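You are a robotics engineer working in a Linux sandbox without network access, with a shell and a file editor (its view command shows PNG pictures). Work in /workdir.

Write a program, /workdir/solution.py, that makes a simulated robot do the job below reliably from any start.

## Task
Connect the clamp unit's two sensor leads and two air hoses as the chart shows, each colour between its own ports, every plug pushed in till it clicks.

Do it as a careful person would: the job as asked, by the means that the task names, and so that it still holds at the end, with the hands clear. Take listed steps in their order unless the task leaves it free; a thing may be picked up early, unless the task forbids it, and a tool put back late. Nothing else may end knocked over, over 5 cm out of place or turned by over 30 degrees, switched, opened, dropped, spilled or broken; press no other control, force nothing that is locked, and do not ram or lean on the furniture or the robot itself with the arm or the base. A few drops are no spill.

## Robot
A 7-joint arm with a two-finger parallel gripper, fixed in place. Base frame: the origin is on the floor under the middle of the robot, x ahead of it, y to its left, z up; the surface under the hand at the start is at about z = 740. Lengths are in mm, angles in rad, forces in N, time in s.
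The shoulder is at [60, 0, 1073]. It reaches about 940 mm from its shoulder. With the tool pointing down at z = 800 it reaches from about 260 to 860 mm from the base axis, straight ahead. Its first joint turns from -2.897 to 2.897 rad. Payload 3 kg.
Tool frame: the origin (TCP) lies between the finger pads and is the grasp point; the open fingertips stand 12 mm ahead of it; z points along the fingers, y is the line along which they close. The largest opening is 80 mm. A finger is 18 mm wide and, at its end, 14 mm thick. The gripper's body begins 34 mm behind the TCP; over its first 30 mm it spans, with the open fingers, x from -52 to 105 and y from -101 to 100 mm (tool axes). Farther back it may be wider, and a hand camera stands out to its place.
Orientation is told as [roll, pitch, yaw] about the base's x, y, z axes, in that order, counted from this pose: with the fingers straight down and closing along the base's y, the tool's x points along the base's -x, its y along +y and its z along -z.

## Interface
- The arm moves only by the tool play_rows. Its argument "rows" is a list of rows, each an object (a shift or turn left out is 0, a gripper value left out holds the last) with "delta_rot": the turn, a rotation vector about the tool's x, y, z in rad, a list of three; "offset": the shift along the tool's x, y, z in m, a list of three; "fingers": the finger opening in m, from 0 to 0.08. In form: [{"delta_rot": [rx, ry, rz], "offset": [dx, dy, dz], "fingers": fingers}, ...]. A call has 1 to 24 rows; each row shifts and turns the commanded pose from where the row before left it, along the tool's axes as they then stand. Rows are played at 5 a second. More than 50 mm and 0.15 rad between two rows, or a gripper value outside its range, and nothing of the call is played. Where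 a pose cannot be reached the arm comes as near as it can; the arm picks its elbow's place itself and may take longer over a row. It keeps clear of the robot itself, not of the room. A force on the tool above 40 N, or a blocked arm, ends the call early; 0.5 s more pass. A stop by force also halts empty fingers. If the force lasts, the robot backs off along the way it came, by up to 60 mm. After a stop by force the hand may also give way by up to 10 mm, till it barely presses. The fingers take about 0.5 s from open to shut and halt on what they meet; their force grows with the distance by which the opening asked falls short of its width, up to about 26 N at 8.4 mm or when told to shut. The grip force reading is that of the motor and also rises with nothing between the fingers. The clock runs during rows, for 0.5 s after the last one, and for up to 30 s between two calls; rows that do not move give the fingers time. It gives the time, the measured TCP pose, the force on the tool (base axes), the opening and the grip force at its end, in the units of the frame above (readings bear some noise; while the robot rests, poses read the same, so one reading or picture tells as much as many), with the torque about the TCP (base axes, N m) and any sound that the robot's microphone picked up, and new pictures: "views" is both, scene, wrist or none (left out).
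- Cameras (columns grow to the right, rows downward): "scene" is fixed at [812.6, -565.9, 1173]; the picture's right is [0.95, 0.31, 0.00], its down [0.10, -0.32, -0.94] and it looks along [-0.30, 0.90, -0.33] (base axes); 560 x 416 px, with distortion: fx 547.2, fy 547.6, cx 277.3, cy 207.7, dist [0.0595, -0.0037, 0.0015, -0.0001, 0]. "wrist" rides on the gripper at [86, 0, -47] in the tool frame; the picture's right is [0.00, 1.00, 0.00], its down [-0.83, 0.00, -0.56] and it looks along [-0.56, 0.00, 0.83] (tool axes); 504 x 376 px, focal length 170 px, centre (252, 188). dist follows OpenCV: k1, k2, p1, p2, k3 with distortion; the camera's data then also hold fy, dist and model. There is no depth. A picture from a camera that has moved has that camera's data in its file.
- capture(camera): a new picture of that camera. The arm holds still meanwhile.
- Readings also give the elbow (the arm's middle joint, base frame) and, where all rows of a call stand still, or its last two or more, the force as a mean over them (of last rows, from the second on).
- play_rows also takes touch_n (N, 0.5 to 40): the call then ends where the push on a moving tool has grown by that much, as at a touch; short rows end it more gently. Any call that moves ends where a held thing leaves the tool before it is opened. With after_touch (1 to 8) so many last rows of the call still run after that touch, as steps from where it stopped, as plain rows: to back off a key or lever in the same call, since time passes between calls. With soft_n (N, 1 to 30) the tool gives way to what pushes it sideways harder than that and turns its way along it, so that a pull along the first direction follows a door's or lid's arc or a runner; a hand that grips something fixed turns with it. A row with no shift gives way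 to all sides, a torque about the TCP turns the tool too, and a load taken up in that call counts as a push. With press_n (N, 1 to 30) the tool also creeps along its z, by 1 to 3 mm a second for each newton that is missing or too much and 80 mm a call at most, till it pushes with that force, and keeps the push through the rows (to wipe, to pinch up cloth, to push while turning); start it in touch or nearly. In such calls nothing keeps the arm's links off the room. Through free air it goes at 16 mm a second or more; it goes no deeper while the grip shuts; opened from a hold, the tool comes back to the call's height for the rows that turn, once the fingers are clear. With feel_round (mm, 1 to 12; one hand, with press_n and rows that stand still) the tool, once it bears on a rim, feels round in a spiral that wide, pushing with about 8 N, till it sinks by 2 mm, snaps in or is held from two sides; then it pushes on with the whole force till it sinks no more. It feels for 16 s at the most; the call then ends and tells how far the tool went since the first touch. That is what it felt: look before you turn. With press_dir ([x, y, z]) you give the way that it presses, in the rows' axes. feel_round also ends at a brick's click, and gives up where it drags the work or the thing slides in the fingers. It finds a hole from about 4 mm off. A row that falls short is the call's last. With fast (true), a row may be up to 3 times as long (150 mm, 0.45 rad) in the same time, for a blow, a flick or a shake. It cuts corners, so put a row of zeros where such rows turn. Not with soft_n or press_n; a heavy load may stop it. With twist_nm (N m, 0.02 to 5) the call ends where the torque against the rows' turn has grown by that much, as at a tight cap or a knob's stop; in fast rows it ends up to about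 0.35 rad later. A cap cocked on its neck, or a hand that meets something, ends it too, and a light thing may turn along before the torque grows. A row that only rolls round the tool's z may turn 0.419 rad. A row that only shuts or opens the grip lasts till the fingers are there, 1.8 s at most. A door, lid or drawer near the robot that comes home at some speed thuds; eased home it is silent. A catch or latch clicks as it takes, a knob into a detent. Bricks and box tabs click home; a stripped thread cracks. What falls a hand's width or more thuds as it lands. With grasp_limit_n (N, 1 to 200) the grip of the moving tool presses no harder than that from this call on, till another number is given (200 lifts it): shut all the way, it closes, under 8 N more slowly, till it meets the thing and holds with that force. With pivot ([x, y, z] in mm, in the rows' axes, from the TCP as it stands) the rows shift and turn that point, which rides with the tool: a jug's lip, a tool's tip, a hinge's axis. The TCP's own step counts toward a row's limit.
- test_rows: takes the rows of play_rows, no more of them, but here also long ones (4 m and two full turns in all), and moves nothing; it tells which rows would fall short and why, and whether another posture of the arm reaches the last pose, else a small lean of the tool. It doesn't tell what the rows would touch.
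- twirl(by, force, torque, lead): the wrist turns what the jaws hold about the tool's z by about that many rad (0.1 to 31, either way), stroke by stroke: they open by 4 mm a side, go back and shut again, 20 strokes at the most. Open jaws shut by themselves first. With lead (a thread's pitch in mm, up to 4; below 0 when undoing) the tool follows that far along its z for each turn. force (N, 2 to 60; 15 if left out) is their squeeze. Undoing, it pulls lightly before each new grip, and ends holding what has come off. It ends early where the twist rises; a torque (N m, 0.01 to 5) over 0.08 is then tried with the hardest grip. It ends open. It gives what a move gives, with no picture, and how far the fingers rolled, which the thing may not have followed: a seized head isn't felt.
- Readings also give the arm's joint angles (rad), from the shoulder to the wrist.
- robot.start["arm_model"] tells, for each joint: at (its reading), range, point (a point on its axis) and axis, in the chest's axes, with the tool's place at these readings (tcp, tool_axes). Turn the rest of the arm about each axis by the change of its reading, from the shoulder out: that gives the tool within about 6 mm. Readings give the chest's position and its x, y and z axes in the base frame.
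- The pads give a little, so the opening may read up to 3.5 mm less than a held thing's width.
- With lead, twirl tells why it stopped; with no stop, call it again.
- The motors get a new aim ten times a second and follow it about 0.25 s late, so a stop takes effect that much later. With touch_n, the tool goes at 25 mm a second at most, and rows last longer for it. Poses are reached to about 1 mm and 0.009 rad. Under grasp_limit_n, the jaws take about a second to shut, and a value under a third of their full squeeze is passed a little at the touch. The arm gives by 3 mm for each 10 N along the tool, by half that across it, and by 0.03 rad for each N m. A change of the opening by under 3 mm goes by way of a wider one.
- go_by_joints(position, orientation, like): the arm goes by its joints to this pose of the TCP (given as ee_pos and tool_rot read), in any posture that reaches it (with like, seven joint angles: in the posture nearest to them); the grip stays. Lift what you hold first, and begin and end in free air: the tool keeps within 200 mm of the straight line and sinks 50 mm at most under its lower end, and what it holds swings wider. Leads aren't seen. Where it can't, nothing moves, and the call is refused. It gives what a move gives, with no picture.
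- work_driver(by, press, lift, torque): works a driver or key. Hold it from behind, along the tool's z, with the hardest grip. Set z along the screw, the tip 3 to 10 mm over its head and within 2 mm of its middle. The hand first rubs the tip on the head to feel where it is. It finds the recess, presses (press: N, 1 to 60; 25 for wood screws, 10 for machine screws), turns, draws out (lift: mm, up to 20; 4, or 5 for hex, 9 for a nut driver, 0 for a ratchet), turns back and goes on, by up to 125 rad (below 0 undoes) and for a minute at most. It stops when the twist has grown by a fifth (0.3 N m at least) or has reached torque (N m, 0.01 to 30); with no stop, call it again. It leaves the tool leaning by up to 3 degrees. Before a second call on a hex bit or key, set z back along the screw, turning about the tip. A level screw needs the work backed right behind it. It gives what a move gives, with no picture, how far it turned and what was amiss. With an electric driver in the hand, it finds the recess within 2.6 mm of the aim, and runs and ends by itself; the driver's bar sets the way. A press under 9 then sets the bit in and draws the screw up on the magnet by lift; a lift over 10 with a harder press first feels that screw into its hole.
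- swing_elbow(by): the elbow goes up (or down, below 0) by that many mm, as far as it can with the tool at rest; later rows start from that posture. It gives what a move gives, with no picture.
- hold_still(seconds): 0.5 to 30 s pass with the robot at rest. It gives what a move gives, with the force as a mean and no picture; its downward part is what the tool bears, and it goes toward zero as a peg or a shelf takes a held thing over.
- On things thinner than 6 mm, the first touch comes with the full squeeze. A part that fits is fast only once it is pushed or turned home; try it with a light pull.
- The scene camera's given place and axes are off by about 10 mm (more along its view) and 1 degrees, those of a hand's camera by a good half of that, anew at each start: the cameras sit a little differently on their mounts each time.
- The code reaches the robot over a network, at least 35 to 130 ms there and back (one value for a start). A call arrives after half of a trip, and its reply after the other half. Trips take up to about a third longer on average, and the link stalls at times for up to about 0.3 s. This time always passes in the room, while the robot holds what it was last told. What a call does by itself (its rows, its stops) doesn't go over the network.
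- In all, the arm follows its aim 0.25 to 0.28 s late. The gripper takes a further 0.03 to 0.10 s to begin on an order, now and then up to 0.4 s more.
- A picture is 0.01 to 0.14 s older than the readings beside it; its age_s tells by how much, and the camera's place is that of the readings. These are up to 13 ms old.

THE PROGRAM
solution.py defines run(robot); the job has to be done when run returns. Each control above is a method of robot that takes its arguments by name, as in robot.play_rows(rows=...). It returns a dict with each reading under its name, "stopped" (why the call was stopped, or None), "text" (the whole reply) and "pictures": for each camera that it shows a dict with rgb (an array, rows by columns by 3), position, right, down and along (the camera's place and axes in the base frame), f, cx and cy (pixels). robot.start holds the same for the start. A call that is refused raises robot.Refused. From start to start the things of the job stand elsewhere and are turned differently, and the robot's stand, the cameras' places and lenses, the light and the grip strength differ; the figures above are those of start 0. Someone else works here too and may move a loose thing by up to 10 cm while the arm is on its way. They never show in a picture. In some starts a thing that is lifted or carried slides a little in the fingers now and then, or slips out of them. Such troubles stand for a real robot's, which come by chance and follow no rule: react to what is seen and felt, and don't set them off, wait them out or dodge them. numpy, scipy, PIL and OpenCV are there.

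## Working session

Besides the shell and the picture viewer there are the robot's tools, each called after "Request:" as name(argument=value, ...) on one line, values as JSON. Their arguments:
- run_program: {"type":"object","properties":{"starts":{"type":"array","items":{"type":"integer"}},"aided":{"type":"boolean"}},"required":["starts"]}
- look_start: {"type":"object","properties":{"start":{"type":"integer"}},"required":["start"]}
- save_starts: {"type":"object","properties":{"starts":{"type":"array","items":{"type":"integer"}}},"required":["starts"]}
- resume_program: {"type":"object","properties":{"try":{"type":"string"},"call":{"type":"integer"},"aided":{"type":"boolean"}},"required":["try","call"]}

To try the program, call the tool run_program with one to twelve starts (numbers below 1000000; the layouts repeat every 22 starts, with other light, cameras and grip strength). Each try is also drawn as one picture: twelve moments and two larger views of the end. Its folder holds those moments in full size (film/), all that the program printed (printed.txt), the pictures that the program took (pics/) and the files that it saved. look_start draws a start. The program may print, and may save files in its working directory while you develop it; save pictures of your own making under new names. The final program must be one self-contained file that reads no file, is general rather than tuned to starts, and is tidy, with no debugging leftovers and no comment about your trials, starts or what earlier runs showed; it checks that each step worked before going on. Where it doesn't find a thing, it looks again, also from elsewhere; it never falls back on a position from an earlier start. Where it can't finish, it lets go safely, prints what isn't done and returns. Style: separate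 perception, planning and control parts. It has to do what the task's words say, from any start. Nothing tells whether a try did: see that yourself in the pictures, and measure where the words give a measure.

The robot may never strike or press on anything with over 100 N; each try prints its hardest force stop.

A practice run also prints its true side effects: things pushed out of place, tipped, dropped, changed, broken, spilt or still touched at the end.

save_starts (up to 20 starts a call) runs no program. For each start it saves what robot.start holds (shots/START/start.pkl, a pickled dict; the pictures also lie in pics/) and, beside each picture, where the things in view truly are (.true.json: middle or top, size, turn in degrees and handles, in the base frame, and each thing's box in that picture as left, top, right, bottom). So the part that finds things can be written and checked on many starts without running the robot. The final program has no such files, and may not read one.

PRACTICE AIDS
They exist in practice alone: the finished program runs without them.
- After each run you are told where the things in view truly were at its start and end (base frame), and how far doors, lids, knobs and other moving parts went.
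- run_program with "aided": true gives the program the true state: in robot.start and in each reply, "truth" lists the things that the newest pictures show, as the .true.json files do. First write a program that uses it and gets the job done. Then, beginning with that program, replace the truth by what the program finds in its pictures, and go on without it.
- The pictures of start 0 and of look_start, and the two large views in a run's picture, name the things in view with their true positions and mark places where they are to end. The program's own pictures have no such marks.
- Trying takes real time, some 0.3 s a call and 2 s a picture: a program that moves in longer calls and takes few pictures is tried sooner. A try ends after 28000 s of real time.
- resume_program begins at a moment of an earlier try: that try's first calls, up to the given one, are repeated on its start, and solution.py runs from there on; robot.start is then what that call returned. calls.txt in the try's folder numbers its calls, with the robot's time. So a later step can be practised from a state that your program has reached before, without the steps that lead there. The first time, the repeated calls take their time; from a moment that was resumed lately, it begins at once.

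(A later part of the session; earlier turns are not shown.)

Request:
run_program(starts=[1,2,18,5,6,11,14,19], aided=true)

```text
start 1: the program ran to its end; ended at 626 s after 207 calls; force stops 0; side effects: none; picture: runs/019_start1/film.png
truly, at the start (base frame, mm): yellow sensor lead middle [130.0, 620.0, 743.0]; yellow sensor plug middle [210.0, 697.0, 747.0], turned -59.0 degrees; yellow sensor plug middle [236.0, 653.0, 747.0], turned -59.0 degrees; green sensor lead middle [180.0, 428.0, 743.0]; green sensor plug middle [268.0, 495.0, 747.0], turned -66.0 degrees; green sensor plug middle [289.0, 449.0, 747.0], turned -66.0 degrees; blue air hose middle [613.0, -12.0, 744.0]; blue air plug middle [618.0, 100.0, 747.0], turned -14.0 degrees; blue air plug middle [665.0, 89.0, 747.0], turned -17.0 degrees; red air hose middle [662.0, 0.0, 743.0]; red air plug middle [750.0, 70.0, 747.0], turned -65.0 degrees; red air plug middle [771.0, 24.0, 747.0], turned -63.0 degrees; wiring chart middle [694.0, 468.0, 873.0], turned -63.0 degrees
truly, at the end (base frame, mm): yellow sensor lead middle [325.0, 339.0, 771.0]; yellow sensor plug middle [348.0, 459.0, 792.0], turned -44.0 degrees; yellow sensor plug middle [446.0, 361.0, 792.0], turned -45.0 degrees; green sensor lead middle [317.0, 344.0, 768.0]; green sensor plug middle [373.0, 434.0, 792.0], turned -44.0 degrees; green sensor plug middle [403.0, 404.0, 792.0], turned -45.0 degrees; blue air hose middle [473.0, 193.0, 766.0]; blue air plug middle [498.0, 312.0, 792.0], turned -46.0 degrees; blue air plug middle [593.0, 217.0, 792.0], turned -45.0 degrees; red air hose middle [463.0, 197.0, 768.0]; red air plug middle [522.0, 287.0, 792.0], turned -45.0 degrees; red air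 plug middle [552.0, 258.0, 792.0], turned -45.0 degrees; wiring chart middle [694.0, 468.0, 873.0], turned -63.0 degrees
Setback: stress: dropped
Setback: stress: dropped
All eight plugs have clicked into their ports.

start 2: the program ran to its end; ended at 932 s after 295 calls; force stops 0; side effects: none; picture: runs/019_start2/film.png
truly, at the start (base frame, mm): yellow sensor lead middle [172.0, 462.0, 744.0]; yellow sensor plug middle [221.0, 563.0, 747.0], turned -35.0 degrees; yellow sensor plug middle [249.0, 537.0, 747.0], turned -35.0 degrees; green sensor lead middle [227.0, 433.0, 744.0]; green sensor plug middle [316.0, 499.0, 747.0], turned -65.0 degrees; green sensor plug middle [334.0, 454.0, 747.0], turned -68.0 degrees; blue air hose middle [484.0, 82.0, 743.0]; blue air plug middle [584.0, 132.0, 747.0], turned -76.0 degrees; blue air plug middle [596.0, 84.0, 747.0], turned -76.0 degrees; red air hose middle [703.0, -112.0, 743.0]; red air plug middle [752.0, -11.0, 747.0], turned -39.0 degrees; red air plug middle [791.0, -43.0, 747.0], turned -39.0 degrees
truly, at the end (base frame, mm): yellow sensor lead middle [361.0, 305.0, 773.0]; yellow sensor plug middle [481.0, 326.0, 792.0], turned 135.0 degrees; yellow sensor plug middle [383.0, 423.0, 793.0], turned 138.0 degrees; green sensor lead middle [354.0, 308.0, 766.0]; green sensor plug middle [408.0, 399.0, 792.0], turned -44.0 degrees; green sensor plug middle [439.0, 368.0, 792.0], turned -45.0 degrees; blue air hose middle [509.0, 156.0, 768.0]; blue air plug middle [533.0, 276.0, 792.0], turned -45.0 degrees; blue air plug middle [628.0, 182.0, 792.0], turned -45.0 degrees; red air hose middle [497.0, 163.0, 768.0]; red air plug middle [557.0, 252.0, 792.0], turned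 -45.0 degrees; red air plug middle [587.0, 222.0, 792.0], turned -45.0 degrees; wiring chart middle [740.0, 416.0, 873.0], turned -39.0 degrees
Setback: stress: dropped
Setback: stress: dropped
Setback: the plug cannot be taken where it lies
Setback: stress: dropped
All eight plugs have clicked into their ports.

start 18: the program ran to its end; ended at 787 s after 249 calls; force stops 0; side effects: none; picture: runs/019_start18/film.png
truly, at the start (base frame, mm): yellow sensor lead middle [234.0, 683.0, 743.0]; yellow sensor plug middle [324.0, 747.0, 747.0], turned -68.0 degrees; yellow sensor plug middle [343.0, 700.0, 747.0], turned -68.0 degrees; green sensor lead middle [261.0, 490.0, 743.0]; green sensor plug middle [317.0, 585.0, 747.0], turned -43.0 degrees; green sensor plug middle [353.0, 551.0, 747.0], turned -43.0 degrees; blue air hose middle [801.0, 190.0, 743.0]; blue air plug middle [829.0, 299.0, 747.0], turned -27.0 degrees; blue air plug middle [873.0, 276.0, 747.0], turned -27.0 degrees; red air hose middle [750.0, 111.0, 744.0]; red air plug middle [847.0, 168.0, 747.0], turned -73.0 degrees; red air plug middle [861.0, 120.0, 747.0], turned -73.0 degrees
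truly, at the end (base frame, mm): yellow sensor lead middle [396.0, 409.0, 771.0]; yellow sensor plug middle [419.0, 530.0, 792.0], turned -45.0 degrees; yellow sensor plug middle [517.0, 432.0, 792.0], turned -45.0 degrees; green sensor lead middle [387.0, 415.0, 768.0]; green sensor plug middle [443.0, 505.0, 792.0], turned -44.0 degrees; green sensor plug middle [474.0, 474.0, 792.0], turned -45.0 degrees; blue air hose middle [550.0, 261.0, 776.0]; blue air plug middle [663.0, 287.0, 792.0], turned 135.0 degrees; blue air plug middle [569.0, 382.0, 792.0], turned -45.0 degrees; red air hose middle [536.0, 267.0, 774.0]; red air plug middle [623.0, 329.0, 792.0], turned 135.0 degrees; red air plug middle [593.0, 358.0, 792.0], turned -45.0 degrees; wiring chart middle [735.0, 583.0, 873.0], turned -44.0 degrees
Setback: stress: dropped
Setback: stress: dropped
Setback: stress: dropped
All eight plugs have clicked into their ports.

start 5: the program ran to its end; ended at 854 s after 288 calls; force stops 0; side effects: none; picture: runs/019_start5/film.png
truly, at the start (base frame, mm): yellow sensor lead middle [301.0, 688.0, 743.0]; yellow sensor plug middle [330.0, 779.0, 747.0], turned -11.0 degrees; yellow sensor plug middle [379.0, 770.0, 747.0], turned -11.0 degrees; green sensor lead middle [257.0, 578.0, 743.0]; green sensor plug middle [328.0, 662.0, 747.0], turned -53.0 degrees; green sensor plug middle [358.0, 622.0, 747.0], turned -53.0 degrees; blue air hose middle [581.0, 202.0, 743.0]; blue air plug middle [669.0, 271.0, 747.0], turned -65.0 degrees; blue air plug middle [690.0, 225.0, 747.0], turned -65.0 degrees; red air hose middle [748.0, 149.0, 743.0]; red air plug middle [803.0, 248.0, 747.0], turned -42.0 degrees; red air plug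 middle [840.0, 214.0, 747.0], turned -42.0 degrees
truly, at the end (base frame, mm): yellow sensor lead middle [352.0, 458.0, 768.0]; yellow sensor plug middle [384.0, 565.0, 792.0], turned -45.0 degrees; yellow sensor plug middle [481.0, 467.0, 792.0], turned -45.0 degrees; green sensor lead middle [350.0, 465.0, 764.0]; green sensor plug middle [439.0, 510.0, 792.0], turned -45.0 degrees; green sensor plug middle [408.0, 541.0, 792.0], turned -45.0 degrees; blue air hose middle [511.0, 296.0, 768.0]; blue air plug middle [533.0, 417.0, 792.0], turned -45.0 degrees; blue air plug middle [628.0, 323.0, 792.0], turned -45.0 degrees; red air hose middle [500.0, 302.0, 768.0]; red air plug middle [558.0, 394.0, 792.0], turned -45.0 degrees; red air plug middle [587.0, 364.0, 792.0], turned -45.0 degrees; wiring chart middle [793.0, 567.0, 873.0], turned -31.0 degrees
Setback: stress: dropped
Setback: stress: dropped
Setback: stress: dropped
All eight plugs have clicked into their ports.

start 6: the program ran to its end; ended at 1080 s after 361 calls; force stops 0; side effects: none; picture: runs/019_start6/film.png
truly, at the start (base frame, mm): yellow sensor lead middle [256.0, 386.0, 743.0]; yellow sensor plug middle [302.0, 487.0, 747.0], turned -37.0 degrees; yellow sensor plug middle [341.0, 456.0, 747.0], turned -38.0 degrees; green sensor lead middle [327.0, 498.0, 743.0]; green sensor plug middle [391.0, 588.0, 747.0], turned -48.0 degrees; green sensor plug middle [424.0, 551.0, 747.0], turned -48.0 degrees; blue air hose middle [573.0, 31.0, 743.0]; blue air plug middle [631.0, 127.0, 747.0], turned -44.0 degrees; blue air plug middle [667.0, 93.0, 747.0], turned -44.0 degrees; red air hose middle [782.0, 79.0, 743.0]; red air plug middle [884.0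, 127.0, 747.0], turned -78.0 degrees; red air plug middle [894.0, 78.0, 747.0], turned -78.0 degrees
truly, at the end (base frame, mm): yellow sensor lead middle [453.0, 334.0, 796.0]; yellow sensor plug middle [551.0, 326.0, 792.0], turned 135.0 degrees; yellow sensor plug middle [454.0, 424.0, 792.0], turned -47.0 degrees; green sensor lead middle [417.0, 316.0, 768.0]; green sensor plug middle [479.0, 399.0, 791.0], turned -43.0 degrees; green sensor plug middle [510.0, 368.0, 792.0], turned -45.0 degrees; blue air hose middle [579.0, 156.0, 767.0]; blue air plug middle [604.0, 276.0, 792.0], turned -45.0 degrees; blue air plug middle [699.0, 181.0, 792.0], turned -45.0 degrees; red air hose middle [568.0, 167.0, 770.0]; red air plug middle [628.0, 252.0, 792.0], turned -45.0 degrees; red air plug middle [658.0, 222.0, 792.0], turned -45.0 degrees; wiring chart middle [842.0, 456.0, 873.0], turned -32.0 degrees
Setback: stress: dropped
Setback: stress: dropped
Setback: stress: dropped
Setback: the arm stopped in row 2: the held thing left the tool
All eight plugs have clicked into their ports.

start 11: the program ran to its end; ended at 677 s after 232 calls; force stops 0; side effects: none; picture: runs/019_start11/film.png
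truly, at the start (base frame, mm): yellow sensor lead middle [136.0, 441.0, 743.0]; yellow sensor plug middle [193.0, 536.0, 747.0], turned -44.0 degrees; yellow sensor plug middle [229.0, 501.0, 747.0], turned -44.0 degrees; green sensor lead middle [270.0, 282.0, 743.0]; green sensor plug middle [333.0, 373.0, 747.0], turned -48.0 degrees; green sensor plug middle [367.0, 336.0, 747.0], turned -48.0 degrees; blue air hose middle [595.0, 42.0, 743.0]; blue air plug middle [694.0, 96.0, 747.0], turned -74.0 degrees; blue air plug middle [707.0, 48.0, 747.0], turned -74.0 degrees; red air hose middle [751.0, -53.0, 743.0]; red air plug middle [816.0, 39.0, 747.0], turned -49.0 degrees; red air plug middle [849.0, 1.0, 747.0], turned -49.0 degrees; wiring chart middle [768.0, 462.0, 873.0], turned -50.0 degrees
truly, at the end (base frame, mm): yellow sensor lead middle [361.0, 303.0, 771.0]; yellow sensor plug middle [384.0, 423.0, 792.0], turned -45.0 degrees; yellow sensor plug middle [481.0, 326.0, 792.0], turned -45.0 degrees; green sensor lead middle [351.0, 309.0, 768.0]; green sensor plug middle [408.0, 399.0, 792.0], turned -44.0 degrees; green sensor plug middle [439.0, 368.0, 792.0], turned -45.0 degrees; blue air hose middle [508.0, 157.0, 768.0]; blue air plug middle [533.0, 276.0, 792.0], turned -46.0 degrees; blue air plug middle [628.0, 181.0, 792.0], turned -45.0 degrees; red air hose middle [499.0, 161.0, 768.0]; red air plug middle [558.0, 252.0, 792.0], turned -45.0 degrees; red air plug middle [587.0, 222.0, 792.0], turned -45.0 degrees; wiring chart middle [768.0, 462.0, 873.0], turned -50.0 degrees
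Setback: stress: dropped
Setback: stress: dropped
Setback: stress: dropped
All eight plugs have clicked into their ports.

start 14: the program ran to its end; ended at 572 s after 189 calls; force stops 0; side effects: none; picture: runs/019_start14/film.png
truly, at the start (base frame, mm): yellow sensor lead middle [285.0, 576.0, 743.0]; yellow sensor plug middle [293.0, 686.0, 747.0], turned -17.0 degrees; yellow sensor plug middle [340.0, 672.0, 747.0], turned -17.0 degrees; green sensor lead middle [394.0, 603.0, 743.0]; blue air hose middle [649.0, 95.0, 743.0]; blue air plug middle [676.0, 204.0, 747.0], turned -27.0 degrees; blue air plug middle [721.0, 181.0, 747.0], turned -27.0 degrees; red air hose middle [744.0, 14.0, 743.0]; red air plug middle [821.0, 96.0, 747.0], turned -57.0 degrees; red air plug middle [849.0, 54.0, 747.0], turned -57.0 degrees
truly, at the end (base frame, mm): yellow sensor lead middle [431.0, 376.0, 767.0]; yellow sensor plug middle [454.0, 494.0, 792.0], turned -45.0 degrees; yellow sensor plug middle [552.0, 397.0, 792.0], turned -45.0 degrees; green sensor lead middle [499.0, 429.0, 820.0]; green sensor plug middle [478.0, 469.0, 792.0], turned -43.0 degrees; green sensor plug middle [510.0, 439.0, 792.0], turned -45.0 degrees; blue air hose middle [580.0, 227.0, 768.0]; blue air plug middle [604.0, 347.0, 792.0], turned -46.0 degrees; blue air plug middle [699.0, 252.0, 792.0], turned -45.0 degrees; red air hose middle [570.0, 232.0, 768.0]; red air plug middle [628.0, 323.0, 792.0], turned -45.0 degrees; red air plug middle [658.0, 293.0, 792.0], turned -45.0 degrees; wiring chart middle [756.0, 518.0, 873.0], turned -37.0 degrees
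All eight plugs have clicked into their ports.

start 19: the program ran to its end; ended at 728 s after 260 calls; force stops 0; side effects: none; picture: runs/019_start19/film.png
truly, at the start (base frame, mm): yellow sensor lead middle [186.0, 543.0, 743.0]; yellow sensor plug middle [242.0, 638.0, 747.0], turned -43.0 degrees; yellow sensor plug middle [278.0, 604.0, 747.0], turned -43.0 degrees; green sensor lead middle [254.0, 466.0, 743.0]; green sensor plug middle [302.0, 566.0, 747.0], turned -39.0 degrees; green sensor plug middle [341.0, 535.0, 747.0], turned -39.0 degrees; blue air hose middle [453.0, 330.0, 743.0]; blue air plug middle [557.0, 369.0, 747.0], turned -83.0 degrees; blue air plug middle [565.0, 320.0, 747.0], turned -82.0 degrees; red air hose middle [676.0, 64.0, 743.0]; red air plug middle [719.0, 168.0, 747.0], turned -36.0 degrees; red air plug middle [759.0, 139.0, 747.0], turned -36.0 degrees
truly, at the end (base frame, mm): yellow sensor lead middle [326.0, 482.0, 773.0]; yellow sensor plug middle [348.0, 600.0, 792.0], turned -45.0 degrees; yellow sensor plug middle [446.0, 503.0, 792.0], turned -46.0 degrees; green sensor lead middle [316.0, 486.0, 768.0]; green sensor plug middle [373.0, 576.0, 792.0], turned -44.0 degrees; green sensor plug middle [403.0, 545.0, 792.0], turned -45.0 degrees; blue air hose middle [473.0, 334.0, 768.0]; blue air plug middle [498.0, 453.0, 792.0], turned -46.0 degrees; blue air plug middle [593.0, 358.0, 792.0], turned -45.0 degrees; red air hose middle [463.0, 339.0, 769.0]; red air plug middle [522.0, 429.0, 792.0], turned -45.0 degrees; red air plug middle [552.0, 399.0, 792.0], turned -44.0 degrees; wiring chart middle [660.0, 722.0, 873.0], turned -50.0 degrees
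Setback: stress: dropped
Setback: stress: dropped
Setback: stress: dropped
All eight plugs have clicked into their ports.
```

```bash
cd /workdir; cat build.sh; wc -l src/*.py; ls runs | tail -20
```

```text
#!/bin/sh
# ./build.sh -> dev build with logging; ./build.sh final -> clean; ./build.sh stress "scramble unplug"
cd /workdir
cat src/[0-9]*.py > dev/sol.py
if [ "$1" = final ]; then grep -v '# DEV$' dev/sol.py > solution.py; else cat dev/sol.py dev/logwrap.py > solution.py; fi
if [ "$1" = stress ]; then echo "STRESS = '$2'" >> solution.py; cat dev/stress.py >> solution.py; fi
python3 -m py_compile solution.py
  189 src/10_base.py
   67 src/20_view.py
  163 src/30_unit.py
   52 src/40_chart.py
  333 src/50_leads.py
  519 src/60_plan.py
   81 src/70_arm.py
  313 src/80_survey.py
  123 src/90_job.py
 1840 total
017_start13
017_start4
017_start7
017_start9
018_start1
018_start10
018_start15
018_start16
018_start17
018_start18
018_start2
018_start3
019_start1
019_start11
019_start14
019_start18
019_start19
019_start2
019_start5
019_start6
```

```bash
cd /workdir; cp -r src bak/src_019; cat src/10_base.py src/20_view.py src/30_unit.py
```

```text
"""Connect the clamp unit's sensor leads and air hoses as its wiring chart shows.

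The file has four parts: what is known of the equipment, perception, planning and control.
Lengths are in mm, angles in rad and forces in N.
"""
from dataclasses import dataclass, field, replace

import cv2
import numpy as np
from scipy import ndimage
from scipy.optimize import least_squares
from scipy.sparse.csgraph import dijkstra, minimum_spanning_tree
from scipy.spatial.transform import Rotation

# ======================================================================================
# Equipment
# ======================================================================================

UP = np.array([0.0, 0.0, 1.0])
BENCH_HEIGHT = 740.0                    # roughly; measured anew from the ports
SHOULDER = np.array([60.0, 0.0, 1073.0])
TOOL_DOWN = np.diag([-1.0, 1.0, -1.0])
FINGERTIP = 12.0                        # ahead of the TCP

# The unit's axes: x along the row of ports, y into them, z up, from the first port.
PORTS = {"sensor 1": 0.0, "sensor 2": 34.0, "hub 1": 78.0, "hub 2": 108.0, "hub 3": 138.0,
         "hub 4": 168.0, "valve A": 210.0, "valve B": 244.0, "cylinder 1": 286.0,
         "cylinder 2": 344.0}
PORT_HEIGHT = 52.0                      # over the bench
UNIT_MIDDLE = 172.0
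UNIT_BOXES = np.array([                 # lowest and highest corner
    [[-32, -12, -52], [388, 62, -42]],  # base plate
    [[-12, 0, -52], [46, 42, 19]],      # sensors
    [[46, 0, -52], [260, 75, 28]],      # hub and valve, with their feeds behind
    [[210, 14, 28], [244, 48, 44]],     # solenoid
    [[260, 0, -52], [360, 46, 22]],     # cylinder
    [[360, 10, -12], [388, 34, 12]],    # piston rod
], float)

# The chart's axes are like the unit's, from the middle of its foot; its board leans back.
CHART_WIDTH, CHART_LENGTH, CHART_DEPTH, CHART_LEAN = 420.0, 300.0, 195.0, np.radians(28)

# A lead's hue in degrees, and the saturation at its outline, with the bench taken as white.
LEAD_COLOURS = {"green": (136, 0.29), "yellow": (52, 0.46), "red": (0, 0.38), "blue": (220, 0.40)}
CABLE_RADIUS, CABLE_LENGTH = 2.0, 345.0
SAG_LENGTH = 125.0                      # of a cable, from a plug in its port down to the bench

# A plug's x points to its nose: boot, coloured sleeve, nut and nose follow each other.
BOOT_END, SLEEVE_END, NUT_START, NUT_FRONT = -23.0, -15.0, 4.0, 15.0
NOSE_LENGTH = {False: 10.0, True: 13.0}     # sensor plug and air plug
PLUG_RADIUS = 7.0
PLUG_SECTION = np.array([(7, 4), (4, 7), (-4, 7), (-7, 4), (-7, -4), (-4, -7), (4, -7), (7, -4)], float)


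class Trouble(Exception):
    """A step did not work."""


def is_air_port(name):
    return name.startswith(("valve", "cylinder"))


def heading(yaw):
    return np.array([np.cos(yaw), np.sin(yaw), 0.0])


def yaw_of(vector):
    return float(np.arctan2(vector[1], vector[0]))


def wrap(angle):
    return (angle + np.pi) % (2 * np.pi) - np.pi


def ramp(x, low, high):
    return np.clip((x - low) / (high - low), 0.0, 1.0)


def lattice(*axes):
    """All combinations of the given values, one to a row."""
    return np.array(np.meshgrid(*axes, indexing="ij"), float).reshape(len(axes), -1).T


@dataclass
class Pose:
    """A place and its axes, which are the matrix's columns."""
    origin: np.ndarray
    axes: np.ndarray

    def to_world(self, points):
        return np.asarray(points, float) @ self.axes.T + self.origin

    def to_local(self, points):
        return (np.asarray(points, float) - self.origin) @ self.axes

    def carry(self, inner):
        return Pose(self.to_world(inner.origin), self.axes @ inner.axes)

    def inverse(self):
        return Pose(-self.origin @ self.axes, self.axes.T)

    def moved(self, shift):
        return Pose(self.origin + shift, self.axes)

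    def nudged(self, step):
        """Shifted and turned along its own axes by six numbers."""
        return self.carry(Pose(np.asarray(step[:3]), Rotation.from_rotvec(step[3:6]).as_matrix()))


def standing(origin, yaw):
    """The axes of a thing on the bench whose y, which leads into its front, has this yaw."""
    inward = heading(yaw)
    return Pose(np.asarray(origin, float), np.stack([np.cross(inward, UP), inward, UP], axis=1))


def tool_pose(position, yaw, pitch=0.0, roll=0.0):
    axes = Rotation.from_euler("xyz", [roll, pitch, yaw]).as_matrix() @ TOOL_DOWN
    return Pose(np.asarray(position, float), axes)


def tool_yaw(tool):
    return yaw_of(-tool.axes[:, 0])


def tool_pitch(tool):
    return float(np.arcsin(tool.axes[2, 0]))


def at_height(pose, height):
    return pose.moved(UP * (height - pose.origin[2]))


def facing(thing):
    return yaw_of(thing.axes[:, 1])


def lying(origin, yaw, pitch=0.0):
    """The pose of a plug whose nose points along this yaw."""
    return Pose(np.asarray(origin, float), Rotation.from_euler("yz", [pitch, yaw]).as_matrix())


@dataclass
class Solid:
    """A convex body: the points p with normals @ p <= limits."""
    normals: np.ndarray
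    limits: np.ndarray

    @classmethod
    def box(cls, frame, low, high):
        return cls(np.r_[np.eye(3), -np.eye(3)], np.r_[high, np.negative(low)].astype(float)).placed(frame)

    def placed(self, frame):
        normals = self.normals @ frame.axes.T
        return Solid(normals, self.limits + normals @ frame.origin)

    def distance(self, points):
        return (points @ self.normals.T - self.limits).max(-1)

    def blocks(self, eye, rays, margin=0.0):
        """Which rays from the eye run into the body."""
        slope = rays @ self.normals.T
        slope = np.where(np.abs(slope) < 1e-9, 1e-9, slope)
        meet = (self.limits + margin - self.normals @ eye) / slope
        enter = np.where(slope < 0, meet, 0.0).max(-1)
        return np.maximum(enter, 0.0) < np.where(slope > 0, meet, np.inf).min(-1)


def unit_solids(unit):
    return [Solid.box(unit, low, high) for low, high in UNIT_BOXES]


def chart_solid(chart):
    half, sin, cos = CHART_WIDTH / 2, np.sin(CHART_LEAN), np.cos(CHART_LEAN)
    normals = np.r_[np.eye(3), -np.eye(3), [[0, -cos, sin]]]
    return Solid(normals, np.array([half, CHART_DEPTH, CHART_LENGTH * cos, half, 2, 0, 2])).placed(chart)


def hand_boxes(opening):
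    """The hand's parts as boxes in the tool's axes: fingers first, then what is above them."""
    gap = opening / 2
    fingers = [((-9, gap, -10), (9, gap + 14, FINGERTIP)), ((-11, gap, -34), (11, gap + 26, -10))]
    fingers += [((low[0], -high[1], low[2]), (high[0], -low[1], high[2])) for low, high in fingers]
    return fingers + [((-22, -102, -55), (22, 102, -34)),       # body
                      ((-32, -104, -105), (32, 104, -55)),
                      ((-54, -18, -95), (-22, 18, -40)),        # block on its front
                      ((66, -22, -85), (114, 22, -34)),         # camera
                      ((-65, -90, -260), (65, 90, -105))]       # wrist


# ======================================================================================
# Perception
# ======================================================================================

@dataclass
class View:
    """A picture and its camera, whose axes are right, down and along."""
    rgb: np.ndarray
    camera: Pose
    focal: np.ndarray
    centre: np.ndarray
    radial: tuple = (0.0, 0.0)
    tool: Pose = None
    opening: float = 0.0

    @classmethod
    def of(cls, picture, tool=None, opening=0.0):
        axes = np.array([picture["right"], picture["down"], picture["along"]], float).T
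        camera = Pose(np.array(picture["position"], float), Rotation.from_matrix(axes).as_matrix())
        dist = picture.get("dist")
        return cls(np.asarray(picture["rgb"], np.float32), camera,
                   np.array([picture["f"], picture.get("fy", picture["f"])], float),
                   np.array([picture["cx"], picture["cy"]], float),
                   (0.0, 0.0) if dist is None else (dist[0], dist[1]), tool, opening)

    def mounted(self, mount):
        """The same picture, with the camera at this place on the tool."""
        return replace(self, camera=self.tool.carry(mount))

    def project(self, points):
        local = self.camera.to_local(points)
        flat = local[..., :2] / np.maximum(local[..., 2:], 1e-3)
        r2 = np.minimum((flat ** 2).sum(-1, keepdims=True), 4.0)
        return self.centre + self.focal * flat * (1 + self.radial[0] * r2 + self.radial[1] * r2 ** 2)

    def rays(self, pixels):
        flat = (np.asarray(pixels, float) - self.centre) / self.focal
        flat = flat / (1 + self.radial[0] * (flat ** 2).sum(-1, keepdims=True))
        return np.concatenate([flat, np.ones_like(flat[..., :1])], -1) @ self.camera.axes.T

    def on_plane(self, pixels, point, normal=UP):
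        rays = self.rays(pixels)
        depth = (point - self.camera.origin) @ normal / (rays @ normal)
        return self.camera.origin + rays * depth[..., None]

    def shows(self, pixels, margin=1.0):
        height, width = self.rgb.shape[:2]
        return ((pixels >= margin) & (pixels <= np.array([width, height]) - 1 - margin)).all(-1)

    def sample(self, image, points, method=cv2.INTER_LINEAR):
        """The image's values where a two-dimensional array of points shows; 0 outside."""
        pixels = np.clip(self.project(points), -50, 5000).astype(np.float32)
        return cv2.remap(image, pixels, None, method)


def plane_grid(frame, across, upward, step):
    """Points in a frame's x-z plane, as the rows and columns of a picture."""
    x, z = np.meshgrid(np.arange(across[0], across[1] + step / 2, step),
                       np.arange(upward[0], upward[1] + step / 2, step))
    return frame.to_world(np.stack([x, np.zeros_like(x), z], -1))


def peak_offset(before, peak, after):
    bend = before - 2 * peak + after
    return 0.5 * (before - after) / bend if bend < 0 else 0.0


# -------------------------------------------------------------------------- the clamp unit

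UNIT_PAINT = (                          # places that are teal, dark, blue and light
    [(x, y, 19) for x in (0, 34) for y in (4, 22, 34)],
    [(x, y, 28) for x in (70, 93, 123, 153, 178) for y in (6, 28)] + [(227, 30, 44)],
    [(200, 6, 28), (227, 6, 28), (252, 6, 28), (200, 25, 28), (252, 25, 28), (227, 0, 0)],
    [(x, -35, -52) for x in (20, 90, 160, 230, 300)] + [(315, 20, 20)])
RING_RADII = {False: (5.4, 9.0), True: (4.6, 8.4)}      # white and brass
RING_REACH = 10.5


def paint_maps(view):
    """How teal, dark, blue and light each pixel is, from 0 to 1."""
    smooth = cv2.GaussianBlur(view.rgb, (0, 0), 0.8)
    red, green, blue = cv2.split(smooth)
    value = smooth.max(2) + 8
    level = value / np.percentile(value, 80)
    teal = (ramp((green - red) / value, 0.25, 0.45) * ramp((blue - red) / value, 0.08, 0.22)
            * ramp((green - blue) / value, 0.0, 0.08))
    bluish = ramp((blue - red) / value, 0.1, 0.25) * ramp((blue - green) / value, 0.02, 0.12)
    plain = (1 - teal) * (1 - bluish)
    return teal, ramp(level, 0.5, 0.35) * plain, bluish, ramp(level, 0.5, 0.7) * plain


def place_points(places, height, points):
    """Points of a standing thing at each of many places (x, y, yaw): places by points by 3."""
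    x, y, z = np.asarray(points, float).T
    cos, sin = np.cos(places[:, 2:]), np.sin(places[:, 2:])
    return np.stack([places[:, :1] + x * sin + y * cos, places[:, 1:2] - x * cos + y * sin,
                     np.broadcast_to(height + z, (len(places), len(x)))], -1)


def paint_score(painted, paint, places, height):
    """How well the views' colours agree with a painted thing at each place; 1 is full."""
    total = np.zeros(len(places))
    for view, maps in painted:
        shares = []
        for points, image in zip(paint, maps):
            pixels = view.project(place_points(places, height, points))
            inside = view.shows(pixels)
            column, row = np.moveaxis(np.where(inside[..., None], pixels + 0.5, 0).astype(int), -1, 0)
            shares.append((image[row, column] * inside).mean(1))
        teal, dark, blue, light = shares
        total += (teal * dark + dark * blue + teal * blue) / 3 * (0.5 + 0.5 * light)
    return total / len(painted)


def best_place(painted, paint, height, around, spans):
    """Searches ever finer grids (reach, step, turn, turn's step) for a painted thing."""
    score = 0.0
    for reach, step, turn, turn_step in spans:
        shifts = np.arange(-reach, reach + step / 2, step)
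        places = around + lattice(shifts, shifts, np.arange(-turn, turn + turn_step / 2, turn_step))
        scores = paint_score(painted, paint, places, height)
        score = scores.max()
        around = places[scores > 0.98 * score - 1e-9].mean(0) if step < 5 else places[scores.argmax()]
    return score, around


def find_unit(views):
    """The unit's rough pose by its colours, and how well it fits; the teal sensors lead to it."""
    height = BENCH_HEIGHT + PORT_HEIGHT
    painted = [(view, paint_maps(view)) for view in views]
    best = (0.0, None)
    for view, maps in painted:
        _, _, stats, middles = cv2.connectedComponentsWithStats((maps[0] > 0.5).astype(np.uint8))
        for area, middle in zip(stats[1:, cv2.CC_STAT_AREA], middles[1:]):
            seed = view.on_plane(middle, UP * (height + 13))
            if area < 8 or view.rays(middle)[2] > -0.1 or np.linalg.norm(seed[:2]) > 1200:
                continue
            score, place = best_place(painted, UNIT_PAINT, height, np.r_[seed[:2], yaw_of(seed)],
                                      [(50, 10, 1.6, 0.07), (10, 2, 0.07, 0.0175)])
            if score > best[0]:
                best = (score, standing([place[0], place[1], height], place[2]))
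    return best


def ring_response(view, frame, across, upward, step, brass):
    """How much each place of a frame's x-z plane looks like the middle of a port's ring."""
    reach = np.ceil(RING_REACH / step) * step
    grid = plane_grid(frame, (across[0] - reach, across[1] + reach),
                      (upward[0] - reach, upward[1] + reach), step)
    patch = view.sample(view.rgb, grid, cv2.INTER_CUBIC)
    signal = patch[..., 0] - patch[..., 2] if brass else patch[..., 0].copy()
    steps = np.arange(-reach, reach + step / 2, step)
    radius = np.hypot(*np.meshgrid(steps, steps))
    inner, outer = RING_RADII[brass]
    ring = cv2.GaussianBlur(((radius > inner) & (radius < outer)).astype(np.float32), (0, 0), 0.5 / step)
    response = cv2.matchTemplate(signal, ring, cv2.TM_CCOEFF_NORMED,
                                 mask=(radius < RING_REACH).astype(np.float32))
    return np.where(np.abs(response) <= 1.0, response, 0.0).astype(np.float32)


def lock_on_ports(view, unit):
    """Moves a rough pose of the unit so that its row of ports falls on the rings in the view.

    The height is left free, as it takes up the error of a camera not yet calibrated.
    """
    across, upward = (-60.0, 405.0), (-36.0, 36.0)
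    shifts = np.arange(-30.0, 31.0, 2.5)
    places = np.r_[unit.origin[:2], facing(unit)] + lattice(shifts, shifts, np.arange(-0.1, 0.101, 0.0125))
    heights = unit.origin[2] + np.arange(-15.0, 16.0, 3.0)
    total = np.zeros((len(heights), len(places)))
    for brass in (False, True):
        response = ring_response(view, unit, across, upward, 1.0, brass)
        response = cv2.GaussianBlur(cv2.dilate(response, np.ones((3, 3))), (0, 0), 0.7)
        ports = [(x, 0, 0) for name, x in PORTS.items() if is_air_port(name) == brass]
        for level, height in enumerate(heights):
            pixels = view.project(place_points(places, height, ports))
            local = unit.to_local(view.on_plane(pixels, unit.origin, unit.axes[:, 1]))
            total[level] += ndimage.map_coordinates(
                response, [local[..., 2] - upward[0], local[..., 0] - across[0]], order=1).sum(1)
    level, best = np.unravel_index(total.argmax(), total.shape)
    return total.max() / len(PORTS), standing([*places[best, :2], heights[level]], places[best, 2])


def find_rings(view, unit, reach, least=0.85):
    """The pixel of each port whose ring shows whole within some mm of where it is expected."""
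    step = 0.3
    reach = round(reach / step) * step
    found = {}
    for name, x in PORTS.items():
        if not view.shows(view.project(unit.to_world([x, 0, 0])), 14):
            continue
        response = ring_response(view, unit, (x - reach, x + reach), (-reach, reach), step, is_air_port(name))
        row, column = np.unravel_index(response.argmax(), response.shape)
        inside = 0 < row < response.shape[0] - 1 and 0 < column < response.shape[1] - 1
        if inside and response[row, column] > least:
            across = column + peak_offset(*response[row, column - 1:column + 2])
            upward = row + peak_offset(*response[row - 1:row + 2, column])
            found[name] = view.project(unit.to_world([x - reach + across * step, 0, upward * step - reach]))
    return found


def calibrate(views, unit, given_mount):
    """Fits the hand camera's true mount and the unit's pose to the rings seen from many poses.

    Returns the mount, the unit, the misfit in pixels and how many views took part.
    """
    def unpack(x):
        return given_mount.nudged(x[:6]), standing(unit.origin + x[6:9], facing(unit) + x[9])

    def misfits(x, sightings):
        mount, pose = unpack(x)
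        return np.concatenate([(view.mounted(mount).project(pose.to_world(ports)) - pixels).ravel()
                               for view, ports, pixels in sightings])

    spread = np.array([6, 6, 6, 0.012, 0.012, 0.012, 30, 30, 10, 0.1])
    x = np.zeros(10)
    for reach, least in ((11.0, 0.8), (6.0, 0.8), (2.5, 0.85)):
        mount, pose = unpack(x)
        sightings = []
        for view in views:
            rings = find_rings(view.mounted(mount), pose, reach, least)
            if rings:
                sightings.append((view, [(PORTS[name], 0, 0) for name in rings], np.array(list(rings.values()))))
        if not sightings:
            return given_mount, unit, np.inf, 0
        x = least_squares(lambda y: np.r_[misfits(y, sightings), 0.3 * y / spread], x,
                          x_scale=spread, loss="soft_l1", f_scale=0.4).x
    return (*unpack(x), float(np.sqrt(np.mean(misfits(x, sightings) ** 2))), len(sightings))
```

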